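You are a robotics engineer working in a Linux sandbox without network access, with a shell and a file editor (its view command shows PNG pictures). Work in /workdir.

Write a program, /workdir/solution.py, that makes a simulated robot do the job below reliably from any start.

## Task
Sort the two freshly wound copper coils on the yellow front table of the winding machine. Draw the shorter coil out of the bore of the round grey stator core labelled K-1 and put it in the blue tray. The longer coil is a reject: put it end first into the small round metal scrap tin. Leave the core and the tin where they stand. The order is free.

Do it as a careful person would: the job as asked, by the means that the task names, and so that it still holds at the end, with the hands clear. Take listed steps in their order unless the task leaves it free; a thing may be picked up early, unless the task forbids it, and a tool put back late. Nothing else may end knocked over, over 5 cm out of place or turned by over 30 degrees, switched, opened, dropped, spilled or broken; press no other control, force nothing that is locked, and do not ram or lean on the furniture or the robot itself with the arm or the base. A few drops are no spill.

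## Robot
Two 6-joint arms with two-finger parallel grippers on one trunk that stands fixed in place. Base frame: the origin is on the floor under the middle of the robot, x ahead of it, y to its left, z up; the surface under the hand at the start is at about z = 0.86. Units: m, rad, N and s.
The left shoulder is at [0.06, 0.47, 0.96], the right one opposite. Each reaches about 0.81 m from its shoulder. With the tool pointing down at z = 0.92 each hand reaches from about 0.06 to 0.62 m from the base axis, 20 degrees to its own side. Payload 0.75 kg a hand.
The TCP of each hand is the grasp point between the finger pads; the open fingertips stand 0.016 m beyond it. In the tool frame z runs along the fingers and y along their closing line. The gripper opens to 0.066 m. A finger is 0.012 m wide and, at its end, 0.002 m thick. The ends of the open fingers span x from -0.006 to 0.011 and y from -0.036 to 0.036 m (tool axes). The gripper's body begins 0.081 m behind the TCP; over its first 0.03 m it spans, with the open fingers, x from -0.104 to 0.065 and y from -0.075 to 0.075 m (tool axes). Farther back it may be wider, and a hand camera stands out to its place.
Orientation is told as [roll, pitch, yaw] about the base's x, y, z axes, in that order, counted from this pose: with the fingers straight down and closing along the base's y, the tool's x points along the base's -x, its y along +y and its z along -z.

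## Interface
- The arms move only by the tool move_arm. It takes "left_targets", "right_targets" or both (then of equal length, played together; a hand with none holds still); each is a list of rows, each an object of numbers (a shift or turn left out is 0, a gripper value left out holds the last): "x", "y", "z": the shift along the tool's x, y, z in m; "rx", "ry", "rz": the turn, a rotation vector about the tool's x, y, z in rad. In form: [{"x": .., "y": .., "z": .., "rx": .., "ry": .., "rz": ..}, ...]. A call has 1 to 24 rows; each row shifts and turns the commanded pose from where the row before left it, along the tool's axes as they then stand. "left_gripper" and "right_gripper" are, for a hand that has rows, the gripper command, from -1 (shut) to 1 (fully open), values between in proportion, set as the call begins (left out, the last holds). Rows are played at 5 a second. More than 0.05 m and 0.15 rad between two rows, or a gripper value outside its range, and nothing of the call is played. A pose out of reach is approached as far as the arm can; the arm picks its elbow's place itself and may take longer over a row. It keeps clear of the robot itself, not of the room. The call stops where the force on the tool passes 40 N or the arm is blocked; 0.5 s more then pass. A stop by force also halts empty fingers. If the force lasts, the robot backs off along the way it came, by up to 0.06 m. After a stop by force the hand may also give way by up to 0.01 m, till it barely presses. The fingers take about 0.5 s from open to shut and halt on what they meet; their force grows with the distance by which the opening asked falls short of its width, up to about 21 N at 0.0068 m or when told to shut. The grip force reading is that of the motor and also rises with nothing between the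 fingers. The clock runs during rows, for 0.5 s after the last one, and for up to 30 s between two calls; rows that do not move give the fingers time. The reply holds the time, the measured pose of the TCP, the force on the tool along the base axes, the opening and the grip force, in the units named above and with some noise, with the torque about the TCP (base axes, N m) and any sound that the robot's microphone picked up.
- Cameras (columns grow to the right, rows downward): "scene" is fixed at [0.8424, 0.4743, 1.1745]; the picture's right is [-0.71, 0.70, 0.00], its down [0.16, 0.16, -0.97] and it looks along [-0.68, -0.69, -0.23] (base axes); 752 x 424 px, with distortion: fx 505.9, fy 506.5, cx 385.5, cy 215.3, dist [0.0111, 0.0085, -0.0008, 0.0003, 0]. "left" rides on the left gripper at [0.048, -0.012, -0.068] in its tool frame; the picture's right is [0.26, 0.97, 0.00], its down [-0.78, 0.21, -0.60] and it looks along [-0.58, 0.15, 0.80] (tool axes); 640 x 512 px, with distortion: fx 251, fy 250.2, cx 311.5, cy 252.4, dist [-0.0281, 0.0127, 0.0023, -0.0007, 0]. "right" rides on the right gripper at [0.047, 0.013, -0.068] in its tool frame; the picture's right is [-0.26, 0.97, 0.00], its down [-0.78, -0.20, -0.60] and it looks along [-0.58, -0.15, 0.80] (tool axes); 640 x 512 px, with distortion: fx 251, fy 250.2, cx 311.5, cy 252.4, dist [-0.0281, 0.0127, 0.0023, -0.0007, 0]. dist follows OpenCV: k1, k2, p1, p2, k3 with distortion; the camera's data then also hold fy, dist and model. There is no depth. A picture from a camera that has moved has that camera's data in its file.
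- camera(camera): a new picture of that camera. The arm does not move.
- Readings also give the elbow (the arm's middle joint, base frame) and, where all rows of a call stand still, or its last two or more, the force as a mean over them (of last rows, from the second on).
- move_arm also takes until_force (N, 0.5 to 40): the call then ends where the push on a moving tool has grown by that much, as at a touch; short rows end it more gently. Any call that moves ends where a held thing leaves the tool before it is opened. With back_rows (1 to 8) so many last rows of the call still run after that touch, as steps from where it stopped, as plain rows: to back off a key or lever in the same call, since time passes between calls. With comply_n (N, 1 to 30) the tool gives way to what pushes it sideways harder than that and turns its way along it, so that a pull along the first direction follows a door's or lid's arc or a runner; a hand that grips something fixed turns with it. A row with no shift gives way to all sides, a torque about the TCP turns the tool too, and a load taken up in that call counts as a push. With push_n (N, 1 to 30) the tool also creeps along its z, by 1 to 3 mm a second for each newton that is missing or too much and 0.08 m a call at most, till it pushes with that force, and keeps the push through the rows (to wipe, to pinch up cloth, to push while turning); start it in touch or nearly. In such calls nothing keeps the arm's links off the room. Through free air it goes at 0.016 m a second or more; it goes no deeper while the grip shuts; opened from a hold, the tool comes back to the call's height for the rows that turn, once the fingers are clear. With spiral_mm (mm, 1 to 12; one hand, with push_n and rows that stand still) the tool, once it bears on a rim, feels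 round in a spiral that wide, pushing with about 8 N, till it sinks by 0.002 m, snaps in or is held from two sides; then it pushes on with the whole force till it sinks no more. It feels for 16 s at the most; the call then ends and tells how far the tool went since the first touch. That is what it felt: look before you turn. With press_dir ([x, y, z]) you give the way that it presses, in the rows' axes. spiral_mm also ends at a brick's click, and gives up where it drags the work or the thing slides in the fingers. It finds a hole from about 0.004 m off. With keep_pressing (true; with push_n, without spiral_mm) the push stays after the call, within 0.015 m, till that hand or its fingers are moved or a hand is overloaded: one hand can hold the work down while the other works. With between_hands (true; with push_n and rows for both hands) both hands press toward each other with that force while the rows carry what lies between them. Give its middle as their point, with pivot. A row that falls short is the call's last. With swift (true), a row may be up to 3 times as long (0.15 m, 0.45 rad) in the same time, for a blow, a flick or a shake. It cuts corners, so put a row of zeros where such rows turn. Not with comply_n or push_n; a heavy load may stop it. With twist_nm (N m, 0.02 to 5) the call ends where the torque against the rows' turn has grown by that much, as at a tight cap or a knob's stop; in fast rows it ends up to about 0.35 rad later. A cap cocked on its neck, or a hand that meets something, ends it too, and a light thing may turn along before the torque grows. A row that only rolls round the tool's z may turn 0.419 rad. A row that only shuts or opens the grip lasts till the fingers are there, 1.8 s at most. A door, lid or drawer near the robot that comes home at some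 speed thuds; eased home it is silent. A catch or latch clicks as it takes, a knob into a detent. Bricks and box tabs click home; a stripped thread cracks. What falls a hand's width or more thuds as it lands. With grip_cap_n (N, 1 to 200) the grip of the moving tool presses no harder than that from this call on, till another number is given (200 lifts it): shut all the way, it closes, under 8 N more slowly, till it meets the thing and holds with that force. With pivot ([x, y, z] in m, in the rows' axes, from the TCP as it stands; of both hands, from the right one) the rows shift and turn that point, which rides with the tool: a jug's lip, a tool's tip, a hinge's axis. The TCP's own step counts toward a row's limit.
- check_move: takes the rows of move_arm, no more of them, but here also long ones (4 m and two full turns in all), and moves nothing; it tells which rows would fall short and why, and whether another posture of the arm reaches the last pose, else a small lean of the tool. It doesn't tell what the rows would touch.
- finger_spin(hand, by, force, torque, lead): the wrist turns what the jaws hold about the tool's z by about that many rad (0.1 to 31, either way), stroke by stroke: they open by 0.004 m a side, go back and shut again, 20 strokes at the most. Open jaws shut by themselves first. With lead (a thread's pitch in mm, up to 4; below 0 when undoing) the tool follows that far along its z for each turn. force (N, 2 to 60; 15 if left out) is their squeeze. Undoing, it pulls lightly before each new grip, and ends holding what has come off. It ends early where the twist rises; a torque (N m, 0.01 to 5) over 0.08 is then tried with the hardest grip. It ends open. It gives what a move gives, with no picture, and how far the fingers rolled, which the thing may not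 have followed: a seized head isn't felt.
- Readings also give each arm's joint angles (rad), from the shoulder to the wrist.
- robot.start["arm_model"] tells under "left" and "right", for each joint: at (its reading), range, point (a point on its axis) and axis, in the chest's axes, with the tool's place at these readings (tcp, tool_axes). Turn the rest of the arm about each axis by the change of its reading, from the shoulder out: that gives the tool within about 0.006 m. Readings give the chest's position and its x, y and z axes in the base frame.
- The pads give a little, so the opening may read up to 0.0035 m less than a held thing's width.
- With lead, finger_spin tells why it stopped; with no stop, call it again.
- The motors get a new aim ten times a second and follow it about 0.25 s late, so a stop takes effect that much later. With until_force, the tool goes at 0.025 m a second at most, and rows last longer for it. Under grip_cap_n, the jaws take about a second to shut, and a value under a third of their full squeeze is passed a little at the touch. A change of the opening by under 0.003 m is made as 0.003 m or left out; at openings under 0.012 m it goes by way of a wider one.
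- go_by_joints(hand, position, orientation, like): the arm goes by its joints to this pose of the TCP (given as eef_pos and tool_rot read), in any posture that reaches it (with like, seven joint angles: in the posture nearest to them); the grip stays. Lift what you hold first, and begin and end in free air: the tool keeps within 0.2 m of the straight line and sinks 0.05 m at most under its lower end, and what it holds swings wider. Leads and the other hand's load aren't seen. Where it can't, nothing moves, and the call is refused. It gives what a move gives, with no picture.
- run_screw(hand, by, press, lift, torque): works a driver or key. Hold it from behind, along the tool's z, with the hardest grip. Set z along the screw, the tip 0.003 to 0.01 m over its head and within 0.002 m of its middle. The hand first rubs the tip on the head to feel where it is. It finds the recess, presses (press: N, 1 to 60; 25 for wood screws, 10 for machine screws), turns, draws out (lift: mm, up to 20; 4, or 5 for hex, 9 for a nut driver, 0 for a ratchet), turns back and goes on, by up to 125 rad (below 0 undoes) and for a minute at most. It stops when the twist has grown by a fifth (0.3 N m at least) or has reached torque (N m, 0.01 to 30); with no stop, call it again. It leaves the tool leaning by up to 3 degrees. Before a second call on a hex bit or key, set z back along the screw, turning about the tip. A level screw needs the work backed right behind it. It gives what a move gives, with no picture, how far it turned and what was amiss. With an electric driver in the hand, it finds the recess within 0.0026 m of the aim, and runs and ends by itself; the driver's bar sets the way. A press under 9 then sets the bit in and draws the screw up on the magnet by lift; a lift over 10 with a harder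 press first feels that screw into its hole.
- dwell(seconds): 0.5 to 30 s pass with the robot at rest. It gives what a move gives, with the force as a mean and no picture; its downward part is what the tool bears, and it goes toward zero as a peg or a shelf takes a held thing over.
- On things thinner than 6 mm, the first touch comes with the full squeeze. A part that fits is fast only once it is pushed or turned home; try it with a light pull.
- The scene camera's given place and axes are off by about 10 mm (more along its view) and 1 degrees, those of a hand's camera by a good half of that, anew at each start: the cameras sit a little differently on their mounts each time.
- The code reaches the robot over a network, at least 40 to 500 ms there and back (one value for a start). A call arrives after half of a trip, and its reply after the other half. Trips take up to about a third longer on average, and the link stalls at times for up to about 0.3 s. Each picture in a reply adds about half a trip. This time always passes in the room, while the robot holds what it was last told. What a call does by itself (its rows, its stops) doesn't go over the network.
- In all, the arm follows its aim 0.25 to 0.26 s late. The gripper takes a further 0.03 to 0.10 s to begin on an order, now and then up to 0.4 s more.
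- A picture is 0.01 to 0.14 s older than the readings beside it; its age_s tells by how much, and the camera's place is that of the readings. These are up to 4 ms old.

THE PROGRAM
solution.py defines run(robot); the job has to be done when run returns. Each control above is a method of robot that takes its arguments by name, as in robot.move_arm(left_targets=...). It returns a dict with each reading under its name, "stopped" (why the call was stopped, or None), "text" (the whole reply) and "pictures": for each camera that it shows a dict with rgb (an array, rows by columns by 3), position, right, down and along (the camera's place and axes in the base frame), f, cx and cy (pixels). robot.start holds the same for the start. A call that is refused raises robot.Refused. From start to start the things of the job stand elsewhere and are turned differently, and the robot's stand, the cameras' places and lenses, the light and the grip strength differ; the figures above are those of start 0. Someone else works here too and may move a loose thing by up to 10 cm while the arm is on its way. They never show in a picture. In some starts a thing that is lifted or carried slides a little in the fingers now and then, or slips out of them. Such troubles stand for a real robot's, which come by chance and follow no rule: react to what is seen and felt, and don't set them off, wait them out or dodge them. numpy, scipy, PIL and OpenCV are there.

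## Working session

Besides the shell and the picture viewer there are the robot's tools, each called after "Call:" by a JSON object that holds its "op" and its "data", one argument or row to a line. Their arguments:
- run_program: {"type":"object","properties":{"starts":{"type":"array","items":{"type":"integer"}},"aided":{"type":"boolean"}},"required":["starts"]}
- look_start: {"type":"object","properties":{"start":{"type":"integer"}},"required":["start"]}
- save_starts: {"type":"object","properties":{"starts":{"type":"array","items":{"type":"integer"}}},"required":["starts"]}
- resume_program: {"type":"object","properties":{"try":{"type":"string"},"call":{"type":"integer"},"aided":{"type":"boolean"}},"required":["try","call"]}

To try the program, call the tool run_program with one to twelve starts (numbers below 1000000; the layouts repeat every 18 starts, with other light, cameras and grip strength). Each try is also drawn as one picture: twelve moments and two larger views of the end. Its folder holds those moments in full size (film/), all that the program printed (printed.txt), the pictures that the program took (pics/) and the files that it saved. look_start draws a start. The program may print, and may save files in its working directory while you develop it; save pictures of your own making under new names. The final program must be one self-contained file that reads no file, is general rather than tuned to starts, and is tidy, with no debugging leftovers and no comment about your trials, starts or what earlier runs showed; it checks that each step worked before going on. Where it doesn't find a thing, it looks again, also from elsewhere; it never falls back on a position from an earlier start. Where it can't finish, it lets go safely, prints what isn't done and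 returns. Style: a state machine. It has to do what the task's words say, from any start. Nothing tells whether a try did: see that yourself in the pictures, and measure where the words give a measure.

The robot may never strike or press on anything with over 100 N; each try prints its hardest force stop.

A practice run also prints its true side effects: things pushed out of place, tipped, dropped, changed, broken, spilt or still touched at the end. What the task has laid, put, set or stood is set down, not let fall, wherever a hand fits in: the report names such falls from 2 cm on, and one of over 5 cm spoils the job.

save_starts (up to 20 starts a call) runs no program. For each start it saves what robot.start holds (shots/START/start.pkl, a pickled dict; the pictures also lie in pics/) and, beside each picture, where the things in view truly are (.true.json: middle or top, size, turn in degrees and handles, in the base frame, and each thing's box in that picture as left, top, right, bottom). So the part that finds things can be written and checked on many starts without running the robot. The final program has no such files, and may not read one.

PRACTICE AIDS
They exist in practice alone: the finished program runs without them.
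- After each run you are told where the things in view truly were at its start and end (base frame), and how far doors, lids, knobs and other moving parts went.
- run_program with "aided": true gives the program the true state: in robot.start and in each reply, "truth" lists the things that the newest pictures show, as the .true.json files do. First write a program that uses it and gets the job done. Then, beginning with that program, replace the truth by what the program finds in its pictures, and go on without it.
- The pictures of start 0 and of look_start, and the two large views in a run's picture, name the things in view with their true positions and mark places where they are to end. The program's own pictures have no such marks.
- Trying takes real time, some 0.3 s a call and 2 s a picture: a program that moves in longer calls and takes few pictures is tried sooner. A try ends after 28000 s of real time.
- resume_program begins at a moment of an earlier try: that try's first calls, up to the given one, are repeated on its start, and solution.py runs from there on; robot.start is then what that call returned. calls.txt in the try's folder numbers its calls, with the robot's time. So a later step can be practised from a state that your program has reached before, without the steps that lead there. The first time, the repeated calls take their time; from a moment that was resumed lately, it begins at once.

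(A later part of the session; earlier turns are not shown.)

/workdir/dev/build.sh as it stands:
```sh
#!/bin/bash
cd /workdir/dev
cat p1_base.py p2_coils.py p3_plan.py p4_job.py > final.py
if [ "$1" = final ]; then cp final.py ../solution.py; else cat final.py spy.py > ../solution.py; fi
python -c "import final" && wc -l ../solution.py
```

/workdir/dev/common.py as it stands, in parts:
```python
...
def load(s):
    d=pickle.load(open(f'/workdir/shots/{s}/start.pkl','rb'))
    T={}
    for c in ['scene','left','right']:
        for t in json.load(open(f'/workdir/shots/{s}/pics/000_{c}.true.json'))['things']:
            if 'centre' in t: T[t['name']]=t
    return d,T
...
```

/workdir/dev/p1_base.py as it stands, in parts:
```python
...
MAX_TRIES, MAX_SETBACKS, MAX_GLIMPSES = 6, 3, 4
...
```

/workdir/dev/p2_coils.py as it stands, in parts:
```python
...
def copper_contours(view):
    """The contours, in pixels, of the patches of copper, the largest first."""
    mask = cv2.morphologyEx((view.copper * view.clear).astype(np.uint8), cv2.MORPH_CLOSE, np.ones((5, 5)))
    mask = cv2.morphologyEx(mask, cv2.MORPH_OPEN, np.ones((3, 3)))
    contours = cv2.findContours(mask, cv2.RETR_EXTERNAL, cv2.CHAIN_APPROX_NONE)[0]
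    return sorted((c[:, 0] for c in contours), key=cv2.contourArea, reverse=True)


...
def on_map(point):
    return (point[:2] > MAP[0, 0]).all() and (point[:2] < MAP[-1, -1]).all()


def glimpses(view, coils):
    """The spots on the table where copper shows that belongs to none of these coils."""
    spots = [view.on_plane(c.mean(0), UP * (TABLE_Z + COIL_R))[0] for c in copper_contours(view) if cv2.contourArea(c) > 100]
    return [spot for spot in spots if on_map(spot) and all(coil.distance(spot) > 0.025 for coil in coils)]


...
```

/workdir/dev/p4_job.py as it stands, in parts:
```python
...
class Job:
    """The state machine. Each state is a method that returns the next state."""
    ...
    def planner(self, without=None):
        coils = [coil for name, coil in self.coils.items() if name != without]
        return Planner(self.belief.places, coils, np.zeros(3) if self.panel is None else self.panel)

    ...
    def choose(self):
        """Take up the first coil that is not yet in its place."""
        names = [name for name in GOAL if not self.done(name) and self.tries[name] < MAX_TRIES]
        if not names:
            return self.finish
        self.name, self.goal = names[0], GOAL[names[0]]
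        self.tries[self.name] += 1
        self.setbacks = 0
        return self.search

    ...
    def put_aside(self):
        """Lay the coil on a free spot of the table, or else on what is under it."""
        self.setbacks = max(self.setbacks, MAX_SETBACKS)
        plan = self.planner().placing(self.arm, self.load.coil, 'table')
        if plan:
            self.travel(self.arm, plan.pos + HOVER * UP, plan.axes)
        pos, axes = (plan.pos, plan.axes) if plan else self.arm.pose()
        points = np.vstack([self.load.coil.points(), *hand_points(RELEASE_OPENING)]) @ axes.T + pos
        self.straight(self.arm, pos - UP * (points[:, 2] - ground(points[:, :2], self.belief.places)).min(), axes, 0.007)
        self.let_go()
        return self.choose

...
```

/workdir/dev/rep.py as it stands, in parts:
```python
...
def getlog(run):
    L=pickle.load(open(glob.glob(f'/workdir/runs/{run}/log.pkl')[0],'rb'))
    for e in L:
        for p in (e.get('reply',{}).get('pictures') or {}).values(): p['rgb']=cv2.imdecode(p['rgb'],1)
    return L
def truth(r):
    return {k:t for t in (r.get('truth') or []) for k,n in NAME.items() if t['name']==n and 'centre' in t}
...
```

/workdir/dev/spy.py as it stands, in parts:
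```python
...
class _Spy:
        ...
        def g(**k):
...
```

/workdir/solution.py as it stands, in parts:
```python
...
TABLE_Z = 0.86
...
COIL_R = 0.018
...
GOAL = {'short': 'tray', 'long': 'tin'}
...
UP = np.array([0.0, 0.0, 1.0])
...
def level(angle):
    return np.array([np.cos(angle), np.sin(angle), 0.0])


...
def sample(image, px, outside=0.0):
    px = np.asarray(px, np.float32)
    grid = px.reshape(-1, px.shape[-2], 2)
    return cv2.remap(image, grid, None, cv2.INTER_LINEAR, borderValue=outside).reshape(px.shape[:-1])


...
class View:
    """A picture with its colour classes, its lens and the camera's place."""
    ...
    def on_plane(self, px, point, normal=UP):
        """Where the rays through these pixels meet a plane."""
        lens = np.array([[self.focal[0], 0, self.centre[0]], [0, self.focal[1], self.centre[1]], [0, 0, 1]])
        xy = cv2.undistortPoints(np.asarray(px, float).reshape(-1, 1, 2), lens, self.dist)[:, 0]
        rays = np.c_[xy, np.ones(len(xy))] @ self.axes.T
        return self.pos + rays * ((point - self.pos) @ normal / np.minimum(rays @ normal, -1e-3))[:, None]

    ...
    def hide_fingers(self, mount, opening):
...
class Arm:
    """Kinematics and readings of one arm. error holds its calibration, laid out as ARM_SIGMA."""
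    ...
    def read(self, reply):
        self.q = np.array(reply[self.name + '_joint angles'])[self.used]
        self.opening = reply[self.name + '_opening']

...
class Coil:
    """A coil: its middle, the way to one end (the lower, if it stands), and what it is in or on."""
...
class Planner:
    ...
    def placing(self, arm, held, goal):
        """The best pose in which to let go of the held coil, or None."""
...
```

```bash
cd /workdir/dev && python - <<'E'
def sub(path,a,b):
    s=open(path).read()
    assert s.count(a)==1,(path,a,s.count(a))
    open(path,'w').write(s.replace(a,b))
sub('p4_job.py','''        self.name, self.goal = names[0], GOAL[names[0]]
''','''        if names[0] != self.name:
            self.name, self.goal, self.glimpses = names[0], GOAL[names[0]], []
''')
sub('p4_job.py','''        plan = self.planner().placing(self.arm, self.load.coil, 'table')
''','''        plan = self.planner().placing(self.arm, self.load.coil, 'table') if self.setbacks < 2 * MAX_SETBACKS else None
''')
E
cat > fault.py <<'E'

# ---- development only: pretend that the goal stood elsewhere when the coil was lifted
_lift=Job.lift
def _faulty(self):
    nxt=_lift(self)
    if self.tries[self.name]==1:
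        rng=np.random.default_rng(int(abs(self.arm.home[0])*1e4)+len(self.name))
        d=rng.uniform(0.02,0.09)*level(rng.uniform(0,6.28))
        b=self.belief;b.mean[b.slot[self.goal]]+=d;b.places[self.goal]=b.mean[b.slot[self.goal]]
        print('FAULT',self.goal,d)
    return nxt
_faulty.__name__='lift'
Job.lift=_faulty
E
./build.sh && cat fault.py >> ../solution.py
python - <<'E'
# glimpses over all logged pictures: any that are not coils?
import os
from rep import *
for run in sorted(os.listdir('../runs')):
    if not os.path.exists(f'../runs/{run}/log.pkl') or run[:3]<'007': continue
    L=getlog(run);arms={h:Arm(h,L[0]['reply']) for h in ('left','right')};op={'left':.066,'right':.066};out=[]
    T={}
    for i,e in enumerate(L):
        r=e.get('reply',{});T.update(truth(r))
        if e['call']=='move_arm' and r: op={h:r[h+'_opening'] for h in op}
        if e['call']=='camera' and e.get('seen') and not e['held']:
            h,seen,pos,axes,places,coils=e['seen'][0]
            v=View(r['pictures'][h]);v.hide_fingers(e['mount'][h],op[h]);v.pos,v.axes=pos,axes
            for s in glimpses(v,[Coil(**c) for c in coils.values()]):
                d={n:np.linalg.norm(s[:2]-T[n]['centre'][:2]) for n in ('short','long') if n in T}
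                out.append((i,e['stack'][0][:3],(s[:2]*1e3).round().tolist(),min(d,key=d.get),round(min(d.values())*1e3)))
    print(run,out)
E
```

```text
1262 ../solution.py
007_start4 [(7, 'app', [266.0, 63.0], 'short', 101), (9, 'app', [232.0, 93.0], 'short', 137), (9, 'app', [231.0, 131.0], 'short', 149), (9, 'app', [269.0, 61.0], 'short', 98), (11, 'gra', [245.0, 104.0], 'short', 127), (11, 'gra', [247.0, 124.0], 'short', 132), (11, 'gra', [245.0, 94.0], 'short', 125), (11, 'gra', [246.0, 22.0], 'short', 131), (26, 'ins', [253.0, 130.0], 'short', 270), (26, 'ins', [256.0, 5.0], 'long', 228)]
007_start5 [(5, 'sea', [215.0, 124.0], 'short', 116), (5, 'sea', [213.0, 12.0], 'short', 119), (7, 'app', [202.0, 77.0], 'short', 116), (7, 'app', [200.0, -31.0], 'short', 155), (9, 'app', [209.0, 69.0], 'short', 108), (11, 'gra', [217.0, 100.0], 'short', 104), (11, 'gra', [214.0, 24.0], 'short', 112), (26, 'ins', [223.0, 154.0], 'short', 251), (26, 'ins', [224.0, 54.0], 'short', 245), (26, 'ins', [223.0, 2.0], 'long', 215), (29, 'sea', [216.0, -169.0], 'long', 124), (31, 'app', [217.0, -206.0], 'long', 126), (31, 'app', [217.0, -150.0], 'long', 126), (33, 'app', [223.0, -219.0], 'long', 124), (33, 'app', [223.0, -170.0], 'long', 117), (35, 'gra', [230.0, -174.0], 'long', 111), (49, 'ins', [185.0, 25.0], 'long', 117), (49, 'ins', [184.0, -61.0], 'long', 79), (49, 'ins', [185.0, -255.0], 'long', 209)]
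007_start6 [(5, 'sea', [208.0, 163.0], 'short', 213), (5, 'sea', [224.0, -127.0], 'long', 216), (5, 'sea', [210.0, 38.0], 'short', 222), (5, 'sea', [217.0, -23.0], 'short', 246), (5, 'sea', [213.0, 14.0], 'short', 230), (7, 'app', [233.0, 93.0], 'short', 186), (7, 'app', [229.0, 168.0], 'short', 194), (7, 'app', [223.0, 222.0], 'short', 220), (7, 'app', [236.0, 194.0], 'short', 196), (7, 'app', [217.0, 144.0], 'short', 201), (7, 'app', [224.0, 31.0], 'short', 213), (7, 'app', [217.0, 197.0], 'short', 214), (7, 'app', [235.0, 14.0], 'short', 211), (7, 'app', [235.0, 140.0], 'short', 183), (9, 'app', [259.0, 81.0], 'short', 163), (9, 'app', [254.0, 183.0], 'short', 175), (9, 'app', [255.0, 147.0], 'short', 164), (9, 'app', [260.0, 22.0], 'short', 185), (26, 'ins', [263.0, 169.0], 'short', 310), (33, 'app', [289.0, -80.0], 'long', 159), (33, 'app', [292.0, -60.0], 'long', 164), (33, 'app', [295.0, -38.0], 'long', 171)]
007_start7 [(5, 'sea', [223.0, 45.0], 'short', 196), (5, 'sea', [209.0, 87.0], 'short', 218), (5, 'sea', [271.0, 46.0], 'short', 149), (5, 'sea', [215.0, 15.0], 'short', 202), (5, 'sea', [215.0, 128.0], 'short', 229), (5, 'sea', [215.0, -64.0], 'short', 219), (5, 'sea', [212.0, 58.0], 'short', 208), (11, 'app', [236.0, 88.0], 'short', 193), (11, 'app', [225.0, 46.0], 'short', 194), (11, 'app', [232.0, -53.0], 'short', 199), (11, 'app', [232.0, 119.0], 'short', 210), (11, 'app', [215.0, 70.0], 'short', 208), (11, 'app', [224.0, 25.0], 'short', 194), (11, 'app', [241.0, 21.0], 'short', 176), (11, 'app', [236.0, -2.0], 'short', 182), (13, 'app', [249.0, -21.0], 'short', 173), (13, 'app', [254.0, 59.0], 'short', 167), (13, 'app', [249.0, 27.0], 'short', 168), (13, 'app', [249.0, 9.0], 'short', 169), (15, 'gra', [270.0, -9.0], 'short', 150), (25, 'app', [246.0, -166.0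], 'long', 204), (28, 'app', [273.0, -240.0], 'long', 168), (28, 'app', [272.0, -215.0], 'long', 168), (53, 'sea', [222.0, 74.0], 'short', 204), (53, 'sea', [220.0, 29.0], 'short', 199), (53, 'sea', [216.0, -76.0], 'short', 224), (57, 'app', [238.0, -101.0], 'short', 218), (57, 'app', [319.0, 27.0], 'short', 100), (59, 'app', [248.0, -122.0], 'short', 222), (59, 'app', [256.0, -50.0], 'short', 177), (59, 'app', [259.0, -168.0], 'short', 247), (59, 'app', [271.0, -79.0], 'short', 178), (59, 'app', [245.0, -206.0], 'short', 286), (63, 'app', [233.0, 59.0], 'short', 190), (63, 'app', [240.0, 4.0], 'short', 180), (63, 'app', [216.0, 40.0], 'short', 204), (63, 'app', [238.0, -56.0], 'short', 196), (63, 'app', [220.0, 93.0], 'short', 212), (65, 'app', [580.0, -187.0], 'long', 58), (65, 'app', [253.0, 42.0], 'short', 167), (65, 'app', [247.0, 64.0], 'short', 178), (65, 'app', [257.0, 8.0], 'short', 162), (65, 'app', [246.0, 72.0], 'short', 181), (67, 'app', [236.0, 15.0], 'short', 183), (67, 'app', [237.0, 67.0], 'short', 188), (67, 'app', [240.0, 109.0], 'short', 200), (67, 'app', [315.0, 24.0], 'short', 104), (67, 'app', [244.0, -52.0], 'short', 189), (67, 'app', [233.0, -69.0], 'short', 206), (67, 'app', [228.0, -38.0], 'short', 200), (71, 'app', [236.0, -89.0], 'short', 213), (71, 'app', [317.0, 34.0], 'short', 103), (71, 'app', [235.0, 177.0], 'short', 242), (73, 'app', [247.0, -123.0], 'short', 224), (73, 'app', [259.0, -166.0], 'short', 246), (73, 'app', [244.0, -53.0], 'short', 190), (73, 'app', [261.0, -34.0], 'short', 167), (73, 'app', [267.0, -79.0], 'short', 182), (73, 'app', [267.0, -54.0], 'short', 169), (77, 'app', [228.0, 70.0], 'short', 197), (77, 'app', [235.0, 14.0], 'short', 184), (77, 'app', [240.0, -53.0], 'short', 193), (77, 'app', [222.0, 45.0], 'short',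 199), (77, 'app', [240.0, -33.0], 'short', 187), (77, 'app', [245.0, -11.0], 'short', 176), (77, 'app', [242.0, -78.0], 'short', 202), (77, 'app', [213.0, 29.0], 'short', 206), (80, 'sea', [213.0, 104.0], 'short', 222), (80, 'sea', [219.0, -14.0], 'short', 203), (80, 'sea', [214.0, 61.0], 'short', 209), (84, 'app', [221.0, -87.0], 'short', 225), (84, 'app', [315.0, 32.0], 'short', 104), (84, 'app', [243.0, -84.0], 'short', 204), (88, 'app', [563.0, -181.0], 'long', 42), (88, 'app', [238.0, -69.0], 'short', 202), (88, 'app', [240.0, -39.0], 'short', 188), (90, 'app', [583.0, -185.0], 'long', 59), (92, 'app', [563.0, -183.0], 'long', 44), (92, 'app', [235.0, 64.0], 'short', 189), (92, 'app', [231.0, 19.0], 'short', 188), (92, 'app', [238.0, 108.0], 'short', 201), (92, 'app', [240.0, -54.0], 'short', 193), (94, 'app', [571.0, -200.0], 'long', 63), (94, 'app', [250.0, -36.0], 'short', 178), (94, 'app', [256.0, 23.0], 'short', 163), (94, 'app', [255.0, 1.0], 'short', 166), (119, 'ins', [251.0, 124.0], 'short', 304), (119, 'ins', [253.0, -54.0], 'long', 301), (119, 'ins', [242.0, -142.0], 'long', 298)]
007_start8 [(7, 'app', [221.0, 63.0], 'short', 196), (7, 'app', [230.0, 18.0], 'short', 194), (7, 'app', [227.0, 149.0], 'short', 206), (7, 'app', [229.0, -11.0], 'short', 205), (7, 'app', [217.0, 168.0], 'short', 223), (9, 'app', [238.0, 147.0], 'short', 195), (9, 'app', [241.0, 120.0], 'short', 183), (9, 'app', [239.0, 66.0], 'short', 178), (27, 'ins', [254.0, 55.0], 'long', 299), (27, 'ins', [232.0, 198.0], 'short', 369), (34, 'app', [276.0, -183.0], 'long', 164), (34, 'app', [279.0, -79.0], 'long', 190), (34, 'app', [287.0, -101.0], 'long', 172), (36, 'gra', [320.0, -147.0], 'long', 124), (50, 'ins', [258.0, 22.0], 'short', 319)]
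007_start9 [(9, 'app', [229.0, 98.0], 'short', 140), (9, 'app', [223.0, 94.0], 'short', 146), (11, 'gra', [240.0, 100.0], 'short', 130), (11, 'gra', [227.0, 99.0], 'short', 143), (11, 'gra', [232.0, 7.0], 'short', 149), (26, 'ins', [254.0, 212.0], 'short', 266), (26, 'ins', [236.0, 202.0], 'short', 282), (26, 'ins', [254.0, 176.0], 'short', 261), (35, 'gra', [287.0, -118.0], 'long', 120), (35, 'gra', [290.0, -202.0], 'long', 103), (53, 'ins', [261.0, -38.0], 'long', 231)]
008_start1 [(31, 'app', [315.0, -239.0], 'long', 20)]
008_start10 [(33, 'gra', [272.0, -192.0], 'long', 124)]
008_start11 [(5, 'sea', [221.0, 111.0], 'short', 152), (7, 'app', [220.0, 104.0], 'short', 150), (7, 'app', [223.0, -54.0], 'short', 191), (7, 'app', [226.0, -4.0], 'short', 160), (7, 'app', [215.0, 39.0], 'short', 155), (9, 'app', [234.0, 109.0], 'short', 139), (9, 'app', [241.0, 48.0], 'short', 128), (9, 'app', [218.0, 134.0], 'short', 162), (11, 'gra', [250.0, 109.0], 'short', 123), (11, 'gra', [273.0, 55.0], 'short', 95), (11, 'gra', [250.0, 93.0], 'short', 119), (24, 'ins', [257.0, 167.0], 'short', 279), (24, 'ins', [273.0, 28.0], 'long', 238), (29, 'app', [245.0, -155.0], 'long', 147), (31, 'app', [240.0, -162.0], 'long', 131), (31, 'app', [262.0, -169.0], 'long', 111), (31, 'app', [240.0, -140.0], 'long', 147), (31, 'app', [254.0, -181.0], 'long', 108), (33, 'sea', [229.0, 7.0], 'long', 280), (36, 'sea', [369.0, -248.0], 'long', 32), (36, 'sea', [227.0, 159.0], 'short', 306), (36, 'sea', [225.0, 118.0], 'short', 301), (36, 'sea', [223.0, 93.0], 'short', 302), (39, 'sea', [256.0, -160.0], 'long', 122), (39, 'sea', [252.0, -227.0], 'long', 88), (45, 'gra', [234.0, -240.0], 'long', 104), (45, 'gra', [230.0, -230.0], 'long', 109), (59, 'ins', [216.0, -1.0], 'long', 156), (59, 'ins', [212.0, 61.0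], 'long', 189)]
008_start12 [(7, 'app', [207.0, 135.0], 'short', 128), (7, 'app', [219.0, 62.0], 'short', 98), (7, 'app', [208.0, 103.0], 'short', 114), (9, 'app', [218.0, 112.0], 'short', 108), (11, 'gra', [225.0, 108.0], 'short', 100), (11, 'gra', [225.0, 16.0], 'short', 107), (27, 'sea', [229.0, -156.0], 'long', 113), (33, 'gra', [354.0, -70.0], 'long', 110), (40, 'sea', [229.0, -150.0], 'long', 110), (46, 'gra', [356.0, -74.0], 'long', 105)]
008_start13 [(29, 'app', [385.0, -125.0], 'long', 4), (29, 'app', [250.0, -164.0], 'long', 142), (37, 'gra', [275.0, -132.0], 'long', 111), (37, 'gra', [280.0, -120.0], 'long', 105), (37, 'gra', [281.0, -102.0], 'long', 106), (51, 'ins', [266.0, -152.0], 'long', 257)]
008_start14 [(5, 'sea', [411.0, -176.0], 'long', 22), (7, 'app', [402.0, -180.0], 'long', 12), (9, 'app', [391.0, -165.0], 'long', 14), (22, 'sea', [415.0, -176.0], 'long', 25), (22, 'sea', [353.0, -43.0], 'short', 12), (25, 'sea', [346.0, -72.0], 'short', 17), (28, 'sea', [247.0, 231.0], 'short', 304), (31, 'sea', [243.0, -172.0], 'long', 147), (38, 'app', [254.0, -149.0], 'short', 135), (40, 'app', [259.0, -103.0], 'short', 104), (42, 'gra', [272.0, -109.0], 'short', 95), (42, 'gra', [272.0, 23.0], 'short', 111), (56, 'ins', [261.0, 160.0], 'short', 269), (56, 'ins', [265.0, -16.0], 'long', 205), (56, 'ins', [259.0, -87.0], 'long', 160), (59, 'sea', [224.0, -122.0], 'long', 175), (61, 'app', [238.0, -179.0], 'long', 152), (63, 'app', [250.0, -162.0], 'long', 141), (63, 'app', [261.0, -134.0], 'long', 136), (63, 'app', [232.0, -168.0], 'long', 158), (65, 'gra', [268.0, -146.0], 'long', 127), (65, 'gra', [449.0, -124.0], 'long', 81), (65, 'gra', [275.0, -192.0], 'long', 116), (65, 'gra', [268.0, -181.0], 'long', 122), (79, 'ins', [239.0, -123.0], 'long', 213), (79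, 'ins', [241.0, 21.0], 'long', 245)]
008_start15 [(9, 'app', [237.0, 147.0], 'short', 133), (11, 'gra', [249.0, 148.0], 'short', 122), (11, 'gra', [251.0, 163.0], 'short', 124), (11, 'gra', [253.0, 156.0], 'short', 119), (24, 'ins', [267.0, 26.0], 'long', 198), (24, 'ins', [261.0, 199.0], 'short', 263), (24, 'ins', [255.0, 263.0], 'short', 289), (24, 'ins', [267.0, 253.0], 'short', 273), (33, 'gra', [274.0, -85.0], 'long', 124), (33, 'gra', [261.0, -86.0], 'long', 136), (47, 'ins', [264.0, -48.0], 'long', 248), (47, 'ins', [265.0, -79.0], 'long', 241)]
008_start7 [(5, 'sea', [221.0, 44.0], 'short', 197), (5, 'sea', [218.0, 127.0], 'short', 226), (5, 'sea', [316.0, 65.0], 'short', 110), (5, 'sea', [208.0, 87.0], 'short', 219), (5, 'sea', [270.0, 45.0], 'short', 149), (5, 'sea', [214.0, 15.0], 'short', 203), (5, 'sea', [212.0, 61.0], 'short', 209), (11, 'app', [234.0, 103.0], 'short', 200), (11, 'app', [233.0, 51.0], 'short', 187), (11, 'app', [233.0, -54.0], 'short', 199), (11, 'app', [224.0, 15.0], 'short', 193), (11, 'app', [217.0, 59.0], 'short', 204), (11, 'app', [242.0, 166.0], 'short', 228), (11, 'app', [243.0, 19.0], 'short', 174), (13, 'app', [249.0, -18.0], 'short', 172), (13, 'app', [255.0, 59.0], 'short', 167), (13, 'app', [250.0, 27.0], 'short', 167), (13, 'app', [321.0, 31.0], 'short', 97), (15, 'gra', [269.0, -29.0], 'short', 156), (15, 'gra', [272.0, -2.0], 'short', 146), (32, 'ins', [256.0, 50.0], 'short', 307), (32, 'ins', [250.0, 212.0], 'short', 342), (32, 'ins', [249.0, -142.0], 'long', 210), (37, 'app', [249.0, -186.0], 'long', 195), (39, 'app', [277.0, -246.0], 'long', 164), (39, 'app', [272.0, -206.0], 'long', 169), (39, 'app', [273.0, -148.0], 'long', 185)]
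```

```bash
cd /workdir/dev && python - <<'E'
def sub(path,a,b):
    s=open(path).read()
    assert s.count(a)==1,(path,a,s.count(a))
    open(path,'w').write(s.replace(a,b))
sub('p2_coils.py','''    """The spots on the table where copper shows that belongs to none of these coils."""
    spots = [view.on_plane(c.mean(0), UP * (TABLE_Z + COIL_R))[0] for c in copper_contours(view) if cv2.contourArea(c) > 100]
''','''    """The spots where copper shows against the table or the tray and belongs to none of these coils."""
    backdrop = cv2.blur(np.maximum(view.yellow, view.blue), (11, 11))
    patches = [c for c in copper_contours(view) if cv2.contourArea(c) > 100 and sample(backdrop, c).mean() > 0.1]
    spots = [view.on_plane(c.mean(0), UP * (TABLE_Z + COIL_R))[0] for c in patches]
''')
E
./build.sh && cat fault.py >> ../solution.py
cat > t_glimpse.py <<'E'
import os
from rep import *
for run in sorted(os.listdir('../runs')):
    if not os.path.exists(f'../runs/{run}/log.pkl') or run[:3]<'007': continue
    L=getlog(run);op={'left':.066,'right':.066};out=[]
    T={}
    for i,e in enumerate(L):
        r=e.get('reply',{});T.update(truth(r))
        if e['call']=='move_arm' and r: op={h:r[h+'_opening'] for h in op}
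        if e['call']=='camera' and e.get('seen') and not e['held']:
            h,seen,pos,axes,places,coils=e['seen'][0]
            v=View(r['pictures'][h]);v.hide_fingers(e['mount'][h],op[h]);v.pos,v.axes=pos,axes
            for s in glimpses(v,[Coil(**c) for c in coils.values()]):
                d={n:np.linalg.norm(s[:2]-T[n]['centre'][:2]) for n in ('short','long') if n in T}
                out.append('%d:%s%d'%(i,min(d,key=d.get)[0],round(min(d.values())*1e3)))
    print(run,*out[:15])
E
python t_glimpse.py
```

```text
1264 ../solution.py
007_start4 7:s101 9:s98
007_start5 5:s116 5:s119 26:s251 26:s245 26:l215 29:l124 49:l117 49:l209
007_start6
007_start7 57:s100 65:l58 67:s104 71:s103 84:s104 88:l42 90:l59 92:l44
007_start8
007_start9
008_start1 31:l20
008_start10
008_start11 36:l32
008_start12 7:s98 11:s100 11:s107 27:l113 33:l110 40:l110 46:l105
008_start13 29:l4
008_start14 5:l22 7:l12 9:l14 22:l25 22:s12 25:s17 65:l81
008_start15
008_start7 5:s110 13:s97
```

```bash
cd /workdir/dev && python - <<'E'
import os
from rep import *
good=[];bad=[]
for run in sorted(os.listdir('../runs')):
    if not os.path.exists(f'../runs/{run}/log.pkl') or run[:3]<'007': continue
    L=getlog(run);op={'left':.066,'right':.066};T={}
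    for i,e in enumerate(L):
        r=e.get('reply',{});T.update(truth(r))
        if e['call']=='move_arm' and r: op={h:r[h+'_opening'] for h in op}
        if e['call']=='camera' and e.get('seen') and not e['held']:
            h,seen,pos,axes,places,coils=e['seen'][0]
            v=View(r['pictures'][h]);v.hide_fingers(e['mount'][h],op[h]);v.pos,v.axes=pos,axes
            for c in copper_contours(v):
                if cv2.contourArea(c)<=100: continue
                s=v.on_plane(c.mean(0),UP*.878)[0]
                if not on_map(s): continue
                d=min(np.linalg.norm(s[:2]-T[n]['centre'][:2]) for n in ('short','long') if n in T)
                (good if d<0.05 else bad).append((sample(v.value,c).mean(),d))
np.set_printoptions(precision=2)
print(len(good),np.percentile([g[0] for g in good],[0,1,5,50]),len(bad),np.percentile([g[0] for g in bad],[50,90,95,99,100]))
E
```

```text
278 [0.24 0.26 0.28 0.52] 276 [0.15 0.19 0.19 0.53 0.6 ]
```

```bash
cd /workdir/dev && python - <<'E'
def sub(path,a,b):
    s=open(path).read()
    assert s.count(a)==1,(path,a,s.count(a))
    open(path,'w').write(s.replace(a,b))
sub('p2_coils.py','''    """The spots where copper shows against the table or the tray and belongs to none of these coils."""
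    backdrop = cv2.blur(np.maximum(view.yellow, view.blue), (11, 11))
    patches = [c for c in copper_contours(view) if cv2.contourArea(c) > 100 and sample(backdrop, c).mean() > 0.1]
''','''    """The spots on the table where bright copper shows that belongs to none of these coils."""
    patches = [c for c in copper_contours(view) if cv2.contourArea(c) > 100 and sample(view.value, c).mean() > 0.22]
''')
E
./build.sh && cat fault.py >> ../solution.py && python t_glimpse.py
```

```text
1263 ../solution.py
007_start4
007_start5
007_start6
007_start7 65:l58 88:l42 90:l59 92:l44 94:l63
007_start8
007_start9
008_start1 31:l20
008_start10
008_start11 36:l32
008_start12 33:l110 46:l105
008_start13 29:l4
008_start14 5:l22 7:l12 9:l14 22:l25 22:s12 25:s17 65:l81
008_start15
008_start7
```

Call:
{"op": "run_program", "data": {
  "starts": [4,6,7,14,16,17],
  "aided": true
}}

```text
start 4: the program ran to its end; ended at 170 s after 58 calls; force stops 0; side effects: none; picture: runs/009_start4/film.png
truly, at the start (base frame, m): short copper coil middle [0.367, 0.07, 0.892], turned -90.0 degrees; coil tray top [0.52, 0.1, 0.863], turned -92.0 degrees; tall copper coil middle [0.39, -0.179, 0.876], turned -90.0 degrees; scrap tin middle [0.517, -0.117, 0.887], turned 51.0 degrees; bare stator core middle [0.37, 0.07, 0.88], turned -90.0 degrees; coil tray middle [0.52, 0.1, 0.874], turned -90.0 degrees; start button middle [0.562, -0.335, 0.925], slid to -0.0 (shut 0.0, open 0.005); index button middle [0.562, -0.41, 0.925], slid to -0.0 (shut 0.0, open 0.005); station dial middle [0.622, -0.332, 0.926], turned to 0.0 degrees (shut 0.0, open 150.0); turns dial middle [0.622, -0.407, 0.926], turned to 60.0 degrees (shut 0.0, open 120.0); reset button middle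 [0.562, -0.485, 0.925], slid to -0.0 (shut 0.0, open 0.005)
truly, at the end (base frame, m): short copper coil middle [0.515, 0.096, 0.882], turned 19.0 degrees; coil tray top [0.52, 0.1, 0.863], turned -92.0 degrees; tall copper coil middle [0.518, -0.112, 0.898], turned 168.0 degrees; scrap tin middle [0.517, -0.117, 0.887], turned 51.0 degrees; bare stator core middle [0.37, 0.07, 0.88], turned -90.0 degrees; start button middle [0.562, -0.335, 0.925], slid to -0.0 (shut 0.0, open 0.005); index button middle [0.562, -0.41, 0.925], slid to -0.0 (shut 0.0, open 0.005); reset button middle [0.562, -0.485, 0.925], slid to -0.0 (shut 0.0, open 0.005); coil tray middle [0.52, 0.1, 0.874], turned -90.0 degrees; station dial middle [0.622, -0.332, 0.926], turned to 0.0 degrees (shut 0.0, open 150.0); air valve middle [0.294, -0.44, 0.675], turned to 90.0 degrees (shut 0.0, open 90.0); turns dial middle [0.622, -0.407, 0.926], turned to 60.0 degrees (shut 0.0, open 120.0); sponge middle [0.63, 0.3, 0.876]
truly, parts that move: start button slides from 0 (shut) to 5 (open) mm: -0 at the start, -0 to -0 on the way, -0 at the end; index button slides from 0 (shut) to 5 (open) mm: -0 at the start, -0 to -0 on the way, -0 at the end; station dial turns from 0 (shut) to 150 (open) degrees: 0 at the start, 0 to 0 on the way, 0 at the end; turns dial turns from 0 (shut) to 120 (open) degrees: 60 at the start, 60 to 60 on the way, 60 at the end; reset button slides from 0 (shut) to 5 (open) mm: -0 at the start, -0 to -0 on the way, -0 at the end; forms switch turns from 0 (shut) to 90 (open) degrees: 0 at the start, 0 to 0 on the way, 0 at the end; clamps switch turns from 0 (shut) to 90 (open) degrees: 0 at the start, 0 to 0 on the way, 0 at the end; air valve turns from 0 (shut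) to 90 (open) degrees: 90 at the start, 90 to 90 on the way, 90 at the end
FAULT tray [-0.008  0.089  0.   ]
FAULT tin [ 0.032 -0.035  0.   ]

start 6: the program ran to its end; ended at 167 s after 60 calls; force stops 0; side effects: none; picture: runs/009_start6/film.png
truly, at the start (base frame, m): short copper coil middle [0.417, 0.12, 0.892], turned -90.0 degrees; coil tray top [0.572, 0.17, 0.863], turned -91.0 degrees; tall copper coil middle [0.44, -0.129, 0.876], turned -90.0 degrees; scrap tin middle [0.424, -0.007, 0.887], turned -94.0 degrees; bare stator core middle [0.42, 0.12, 0.88], turned -90.0 degrees; coil tray middle [0.572, 0.17, 0.874], turned -89.0 degrees; start button middle [0.612, -0.285, 0.925], slid to -0.0 (shut 0.0, open 0.005)
truly, at the end (base frame, m): short copper coil middle [0.572, 0.157, 0.882], turned 20.0 degrees; coil tray top [0.572, 0.17, 0.863], turned -91.0 degrees; tall copper coil middle [0.423, -0.004, 0.899], turned 176.0 degrees; scrap tin middle [0.424, -0.009, 0.887], turned -95.0 degrees; bare stator core middle [0.42, 0.12, 0.88], turned -90.0 degrees; air valve middle [0.344, -0.39, 0.675], turned to 90.0 degrees (shut 0.0, open 90.0); coil tray middle [0.572, 0.17, 0.874], turned -89.0 degrees
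truly, parts that move: start button slides from 0 (shut) to 5 (open) mm: -0 at the start, -0 to -0 on the way, -0 at the end; index button slides from 0 (shut) to 5 (open) mm: -0 at the start, -0 to -0 on the way, -0 at the end; reset button slides from 0 (shut) to 5 (open) mm: -0 at the start, -0 to -0 on the way, -0 at the end; air valve turns from 0 (shut) to 90 (open) degrees: 90 at the start, 90 to 90 on the way, 90 at the end; station dial turns from 0 (shut) to 150 (open) degrees: 0 at the start, 0 to 0 on the way, 0 at the end; turns dial turns from 0 (shut) to 120 (open) degrees: 60 at the start, 60 to 60 on the way, 60 at the end; forms switch turns from 0 (shut) to 90 (open) degrees: 0 at the start, 0 to 0 on the way, 0 at the end
FAULT tray [0.019 0.051 0.   ]

start 7: the program ran to its end; ended at 213 s after 73 calls; force stops 0; side effects: none; picture: runs/009_start7/film.png
truly, at the start (base frame, m): short copper coil middle [0.417, 0.02, 0.892], turned -90.0 degrees; coil tray top [0.566, 0.077, 0.863], turned -91.0 degrees; tall copper coil middle [0.44, -0.229, 0.876], turned -90.0 degrees; scrap tin middle [0.539, -0.149, 0.887], turned -93.0 degrees; bare stator core middle [0.42, 0.02, 0.88], turned -90.0 degrees; coil tray middle [0.566, 0.077, 0.874], turned -89.0 degrees; start button middle [0.612, -0.385, 0.925], slid to -0.0 (shut 0.0, open 0.005)
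truly, at the end (base frame, m): short copper coil middle [0.566, 0.065, 0.882], turned 16.0 degrees; coil tray top [0.566, 0.077, 0.863], turned -91.0 degrees; tall copper coil middle [0.537, -0.144, 0.898], turned -174.0 degrees; scrap tin middle [0.539, -0.149, 0.887], turned -92.0 degrees; bare stator core middle [0.42, 0.019, 0.88], turned -90.0 degrees; start button middle [0.612, -0.385, 0.925], slid to -0.0 (shut 0.0, open 0.005)
truly, parts that move: start button slides from 0 (shut) to 5 (open) mm: -0 at the start, -0 to -0 on the way, -0 at the end; station dial turns from 0 (shut) to 150 (open) degrees: 0 at the start, 0 to 0 on the way, 0 at the end; turns dial turns from 0 (shut) to 120 (open) degrees: 60 at the start, 60 to 60 on the way, 60 at the end; forms switch turns from 0 (shut) to 90 (open) degrees: 0 at the start, 0 to 0 on the way, 0 at the end; index button slides from 0 (shut) to 5 (open) mm: -0 at the start, -0 to -0 on the way, -0 at the end
FAULT tray [0.035 0.06  0.   ]
lift: stopped in row 9 (right hand): the held thing left the tool; the commanded pose is now the measured one

start 14: the program ran to its end; ended at 212 s after 73 calls; force stops 0; side effects: none; picture: runs/009_start14/film.png
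truly, at the start (base frame, m): short copper coil middle [0.367, 0.07, 0.892], turned -90.0 degrees; coil tray top [0.52, 0.1, 0.863], turned -92.0 degrees; tall copper coil middle [0.39, -0.179, 0.876], turned -90.0 degrees; scrap tin middle [0.439, -0.093, 0.887], turned 106.0 degrees; bare stator core middle [0.37, 0.07, 0.88], turned -90.0 degrees; coil tray middle [0.52, 0.1, 0.874], turned -90.0 degrees; start button middle [0.562, -0.335, 0.925], slid to -0.0 (shut 0.0, open 0.005); index button middle [0.562, -0.41, 0.925], slid to -0.0 (shut 0.0, open 0.005); station dial middle [0.622, -0.332, 0.926], turned to 0.0 degrees (shut 0.0, open 150.0); turns dial middle [0.622, -0.407, 0.926], turned to 60.0 degrees (shut 0.0, open 120.0); reset button middle [0.562, -0.485, 0.925], slid to -0.0 (shut 0.0, open 0.005)
truly, at the end (base frame, m): short copper coil middle [0.522, 0.092, 0.882], turned 19.0 degrees; coil tray top [0.52, 0.1, 0.863], turned -92.0 degrees; tall copper coil middle [0.509, -0.121, 0.898], turned 165.0 degrees; scrap tin middle [0.506, -0.126, 0.887], turned 107.0 degrees; bare stator core middle [0.37, 0.07, 0.88], turned -90.0 degrees; start button middle [0.562, -0.335, 0.925], slid to -0.0 (shut 0.0, open 0.005); index button middle [0.562, -0.41, 0.925], slid to -0.0 (shut 0.0, open 0.005); reset button middle [0.562, -0.485, 0.925], slid to -0.0 (shut 0.0, open 0.005); station dial middle [0.622, -0.332, 0.926], turned to 0.0 degrees (shut 0.0, open 150.0); turns dial middle [0.622, -0.407, 0.926], turned to 60.0 degrees (shut 0.0, open 120.0); coil tray middle [0.52, 0.1, 0.874], turned -90.0 degrees; forms switch middle [0.622, -0.482, 0.926], turned to 0.0 degrees (shut 0.0, open 90.0); sponge middle [0.63, 0.3, 0.876]
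truly, parts that move: start button slides from 0 (shut) to 5 (open) mm: -0 at the start, -0 to -0 on the way, -0 at the end; index button slides from 0 (shut) to 5 (open) mm: -0 at the start, -0 to -0 on the way, -0 at the end; station dial turns from 0 (shut) to 150 (open) degrees: 0 at the start, 0 to 0 on the way, 0 at the end; turns dial turns from 0 (shut) to 120 (open) degrees: 60 at the start, 60 to 60 on the way, 60 at the end; reset button slides from 0 (shut) to 5 (open) mm: -0 at the start, -0 to -0 on the way, -0 at the end; forms switch turns from 0 (shut) to 90 (open) degrees: 0 at the start, 0 to 0 on the way, 0 at the end; emergency stop slides from 0 (shut) to 9 (open) mm: 0 at the start, 0 to 0 on the way, 0 at the end; clamps switch turns from 0 (shut) to 90 (open) degrees: 0 at the start, 0 to 0 on the way, 0 at the end
FAULT tray [-0.008  0.027  0.   ]
FAULT tin [0.055 0.03  0.   ]
carry: the long coil cannot be brought over the tin

start 16: the program ran to its end; ended at 160 s after 52 calls; force stops 0; side effects: none; picture: runs/009_start16/film.png
truly, at the start (base frame, m): short copper coil middle [0.367, 0.02, 0.892], turned -90.0 degrees; coil tray top [0.52, 0.05, 0.863], turned -92.0 degrees; tall copper coil middle [0.39, -0.229, 0.876], turned -90.0 degrees; scrap tin middle [0.524, -0.229, 0.887], turned 94.0 degrees; bare stator core middle [0.37, 0.02, 0.88], turned -90.0 degrees; coil tray middle [0.52, 0.05, 0.874], turned -90.0 degrees; start button middle [0.562, -0.385, 0.925], slid to -0.0 (shut 0.0, open 0.005); station dial middle [0.622, -0.382, 0.926], turned to 0.0 degrees (shut 0.0, open 150.0); index button middle [0.562, -0.46, 0.925], slid to -0.0 (shut 0.0, open 0.005)
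truly, at the end (base frame, m): short copper coil middle [0.52, 0.039, 0.882], turned 19.0 degrees; coil tray top [0.52, 0.05, 0.863], turned -92.0 degrees; tall copper coil middle [0.526, -0.224, 0.898], turned 162.0 degrees; scrap tin middle [0.524, -0.228, 0.887], turned 94.0 degrees; start button middle [0.562, -0.385, 0.925], slid to -0.0 (shut 0.0, open 0.005); index button middle [0.562, -0.46, 0.925], slid to -0.0 (shut 0.0, open 0.005); bare stator core middle [0.37, 0.02, 0.88], turned -90.0 degrees; station dial middle [0.622, -0.382, 0.926], turned to 0.0 degrees (shut 0.0, open 150.0); reset button middle [0.562, -0.535, 0.925], slid to -0.0 (shut 0.0, open 0.005); turns dial middle [0.622, -0.457, 0.926], turned to 60.0 degrees (shut 0.0, open 120.0); air valve middle [0.294, -0.49, 0.675], turned to 90.0 degrees (shut 0.0, open 90.0); sponge middle [0.63, 0.25, 0.876]
truly, parts that move: start button slides from 0 (shut) to 5 (open) mm: -0 at the start, -0 to -0 on the way, -0 at the end; station dial turns from 0 (shut) to 150 (open) degrees: 0 at the start, 0 to 0 on the way, 0 at the end; index button slides from 0 (shut) to 5 (open) mm: -0 at the start, -0 to -0 on the way, -0 at the end; reset button slides from 0 (shut) to 5 (open) mm: -0 at the start, -0 to -0 on the way, -0 at the end; turns dial turns from 0 (shut) to 120 (open) degrees: 60 at the start, 60 to 60 on the way, 60 at the end; forms switch turns from 0 (shut) to 90 (open) degrees: 0 at the start, 0 to 0 on the way, 0 at the end; clamps switch turns from 0 (shut) to 90 (open) degrees: 0 at the start, 0 to 0 on the way, 0 at the end; emergency stop slides from 0 (shut) to 9 (open) mm: 0 at the start, 0 to 0 on the way, 0 at the end
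FAULT tray [0.021 0.045 0.   ]
FAULT tin [-0.02 -0.03  0.  ]

start 17: the program ran to its end; ended at 179 s after 58 calls; force stops 0; side effects: none; picture: runs/009_start17/film.png
truly, at the start (base frame, m): short copper coil middle [0.317, 0.07, 0.892], turned -90.0 degrees; coil tray top [0.47, 0.1, 0.863], turned -92.0 degrees; tall copper coil middle [0.34, -0.179, 0.876], turned -90.0 degrees; scrap tin middle [0.464, -0.07, 0.887], turned 123.0 degrees; bare stator core middle [0.32, 0.07, 0.88], turned -90.0 degrees; coil tray middle [0.47, 0.1, 0.874], turned -90.0 degrees; start button middle [0.512, -0.335, 0.925], slid to -0.0 (shut 0.0, open 0.005); station dial middle [0.572, -0.332, 0.926], turned to 0.0 degrees (shut 0.0, open 150.0); index button middle [0.512, -0.41, 0.925], slid to -0.0 (shut 0.0, open 0.005); sponge middle [0.58, 0.3, 0.876]; turns dial middle [0.572, -0.407, 0.926], turned to 60.0 degrees (shut 0.0, open 120.0)
truly, at the end (base frame, m): short copper coil middle [0.467, 0.102, 0.882], turned 179.0 degrees; coil tray top [0.47, 0.1, 0.863], turned -92.0 degrees; tall copper coil middle [0.465, -0.066, 0.898], turned 160.0 degrees; scrap tin middle [0.464, -0.07, 0.887], turned 123.0 degrees; start button middle [0.512, -0.335, 0.925], slid to -0.0 (shut 0.0, open 0.005); index button middle [0.512, -0.41, 0.925], slid to -0.0 (shut 0.0, open 0.005); bare stator core middle [0.32, 0.07, 0.88], turned -90.0 degrees; reset button middle [0.512, -0.485, 0.925], slid to -0.0 (shut 0.0, open 0.005); station dial middle [0.572, -0.332, 0.926], turned to 0.0 degrees (shut 0.0, open 150.0); turns dial middle [0.572, -0.407, 0.926], turned to 60.0 degrees (shut 0.0, open 120.0); coil tray middle [0.47, 0.1,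 0.874], turned -90.0 degrees; sponge middle [0.58, 0.3, 0.876]; forms switch middle [0.572, -0.482, 0.926], turned to 0.0 degrees (shut 0.0, open 90.0); emergency stop middle [0.51, -0.615, 0.949], slid to 0.0 (shut 0.0, open 0.009)
truly, parts that move: start button slides from 0 (shut) to 5 (open) mm: -0 at the start, -0 to -0 on the way, -0 at the end; station dial turns from 0 (shut) to 150 (open) degrees: 0 at the start, 0 to 0 on the way, 0 at the end; index button slides from 0 (shut) to 5 (open) mm: -0 at the start, -0 to -0 on the way, -0 at the end; turns dial turns from 0 (shut) to 120 (open) degrees: 60 at the start, 60 to 60 on the way, 60 at the end; reset button slides from 0 (shut) to 5 (open) mm: -0 at the start, -0 to -0 on the way, -0 at the end; forms switch turns from 0 (shut) to 90 (open) degrees: 0 at the start, 0 to 0 on the way, 0 at the end; emergency stop slides from 0 (shut) to 9 (open) mm: 0 at the start, 0 to 0 on the way, 0 at the end; clamps switch turns from 0 (shut) to 90 (open) degrees: 0 at the start, 0 to 0 on the way, 0 at the end
FAULT tray [-0.016  0.072  0.   ]
FAULT tin [-0.008  0.048  0.   ]
```

```bash
cd /workdir/dev && python - <<'E'
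from rep import *
L=getlog('009_start14');last=None
for i,e in enumerate(L):
    T=truth(e.get('reply',{}))
    if 'tin' in T and T['tin']['centre']!=last: last=T['tin']['centre'];print(i,e.get('stack',[])[:2],last)
E
python rep.py 009_start14 26 73 | cut -c1-170 | grep -v -e let_go -e inspect/look_from/travel
```

```text
0 [] [0.439, -0.093, 0.887]
30 ['approach', 'close_in'] [0.494, -0.114, 0.887]
31 ['approach', 'look'] [0.5, -0.117, 0.887]
32 ['approach', 'close_in'] [0.501, -0.117, 0.887]
46 ['put_aside', 'straight'] [0.506, -0.127, 0.887]
67 ['set_down', 'let_go'] [0.506, -0.128, 0.887]
68 ['set_down', 'let_go'] [0.506, -0.126, 0.887]
26 inspect/look_at/look_from l   SEE core[2.9 0.6] tray[2.9 1.3] short:tray[ 1.2  6.  -1. ]-72/0
27 search/look_from/travel l 14 p [ 237.5  321.  1081.7] F [ 7.4 -8.4  4.9] o 66.0  
28 search/look_from/travel r 10 p [ 379.5 -149.5 1050.2] F [ -9.3 -12.1  -3.9] o 66.0  
29 search/look_from/look r   SEE core[-2.5 -1.8] tin[-3.7 -1.1] tray[-2.9 -2.6] long:table[-5.8 -0.1  2. ]2/0
30 approach/close_in/travel r 5 p [ 371.  -180.3  956.2] F [ 8.1 14.7  0.4] o 66.0  
31 approach/look/picture r   SEE tin[-8.4  0.4] long:table[-6.4 -1.1  2. ]0/0
32 approach/close_in/straight r 5 p [ 371.8 -182.8  916.7] F [1.4 1.6 7. ] o 66.0  
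33 approach/look/picture r   SEE tin[-6.3  0.2] long:table[-7.4 -0.3  2. ]2/0
34 grasp/straight/follow r 6 p [ 370.7 -180.2  881.8] F [1.1 0.8 6.5] o 66.0   c [ 8.4 -1.1 11.5] ang 60 -90.0 90
35 grasp/look/picture r   SEE long:table[-6.5 -0.4  2. ]2/0
36 grasp/grip/call r 4 p [ 370.1 -181.   879.7] F [2.9 1.5 4.3] o 36.1   c [11.3 -0.7  9.6] ang 60 108.0 90
38 _faulty/lift/straight r 10 p [ 370.4 -182.3  949.7] F [  1.3  -0.8 -11.6] o 36.1   c [10.5 -0.1 10.4] ang 60 104.0 90
39 _faulty/lift/look r   SEE core[-2.8 -1.5] tin[-4.7 -1.6] held [10.7 -0.   8.2] 60
40 carry/close_in/travel r 14 p [ 431.3 -116.   989.1] F [-11.8 -10.4  -2.3] o 36.1   c [14.7  0.5 11.4] ang 60 -79.0 123
41 carry/close_in/travel r 13 p [552.6 -84.8 999. ] F [3.9 1.3 6.6] o 35.9   c [15.5 -0.9 12.5] ang 41 -109.0 171
42 carry/look/picture r   SEE tray[-2.  -1.4] -tin held [10.7 -0.   8.2] 60
43 sight_goal/look_from/travel r 3 p [ 529.1 -129.8 1003.2] F [17.9 11.2 -2.1] o 35.9   c [12.2 -1.9 12.1] ang 40 -109.0 171
44 sight_goal/look_from/look r   SEE tin[-107.8  140. ] tray[-2.5 -4.9] held [10.7 -0.   8.2] 60
45 put_aside/travel/follow r 23 p [444.1 -80.6 965.3] F [ -7.1 -10.9  -5.6] o 35.9   c [ -54.7 -155.5  -24.2] ang 55 -3.0 95
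46 put_aside/straight/follow r 14 p [446.2 -76.  884.9] F [-1.3 -2.9  8.9] o 36.0   c [ -53.1 -156.6  -29.5] ang 48 -166.0 79
50 search/look_from/travel r 5 p [ 379.1 -150.4 1048.3] F [11.6 14.2  1.6] o 65.9  
51 search/look_from/look r   SEE core[-3.  -2.8] tin[-3.5 -2.1] tray[-2.7 -3.4] long:table[-4.9 -2.6  2. ]16/0
52 approach/close_in/travel r 6 p [442.2 -79.3 955.5] F [-10.8 -12.3  -1. ] o 65.9  
53 approach/look/picture r   SEE core[-3.4 -2.8] tin[-4.2 -3.3] long:table[-6.2 -3.7  2. ]18/0
54 approach/close_in/straight r 5 p [440.6 -82.2 914.7] F [1.7 3.6 6.1] o 65.9  
55 approach/look/picture r   SEE tin[-3.5 -2.9] long:table[-5.4 -3.3  2. ]18/0
56 grasp/grip/call r 4 p [439.7 -82.5 912.7] F [-2.7 -1.4  5. ] o 47.8   c [-3.7 -0.4 40.2] ang 60 -74.0 90
57 grasp/straight/follow r 6 p [442.9 -82.1 879.5] F [1.6 3.1 5.5] o 47.8   c [10.  -1.   9.8] ang 60 -74.0 90
58 grasp/look/picture r   SEE long:table[-4.6 -3.6  2. ]18/0
59 grasp/grip/call r 4 p [441.9 -82.2 878.5] F [1.4 2.9 5.9] o 36.0   c [12.4  0.4  8.8] ang 60 102.0 90
61 _faulty/lift/straight r 10 p [442.4 -82.5 943.5] F [ 0.  -0.9 -9.3] o 36.0   c [12.2  1.3  9.7] ang 60 87.0 91
62 _faulty/lift/look r   SEE core[-3.3 -2.3] tin[-3.7 -3.1] held [11.3 -0.   7.1] 60
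63 carry/close_in/travel r 18 p [ 476.7 -108.1  971.7] F [12.7 17.2 -1.1] o 35.9   c [13.9  0.5 10.2] ang 57 -127.0 113
64 carry/close_in/travel r 17 p [ 507.6 -129.1  995.5] F [12.4 17.3 -1. ] o 35.9   c [14.6 -0.1  9.9] ang 41 -178.0 172
65 carry/look/picture r   SEE tin[-3.5 -3.4] held [11.3 -0.   7.1] 60
66 set_down/straight/follow r 11 p [ 508.5 -128.7  929.1] F [1.4 2.6 8.5] o 35.9   c [12.2 -1.6  8.9] ang 43 -179.0 173
70 inspect/look_at/look_from r 16 p [ 489.5 -133.7 1006.2] F [-1.  -2.  -8.1] o 65.9  
71 inspect/look_at/look_from r 15 p [ 461.8 -127.9 1020.2] F [ 0.9  1.8 -7.9] o 65.9  
72 inspect/look_at/look_from r   SEE tin[-4.2 -2.1] tray[-3.4 -3.9] long:tin[-6.3 -3.1 -1.3]-103/-59
73 finish/park/follow r 13 p [ 238.5 -321.6 1082.1] F [7.5 7.7 5.1] o 65.9  
```

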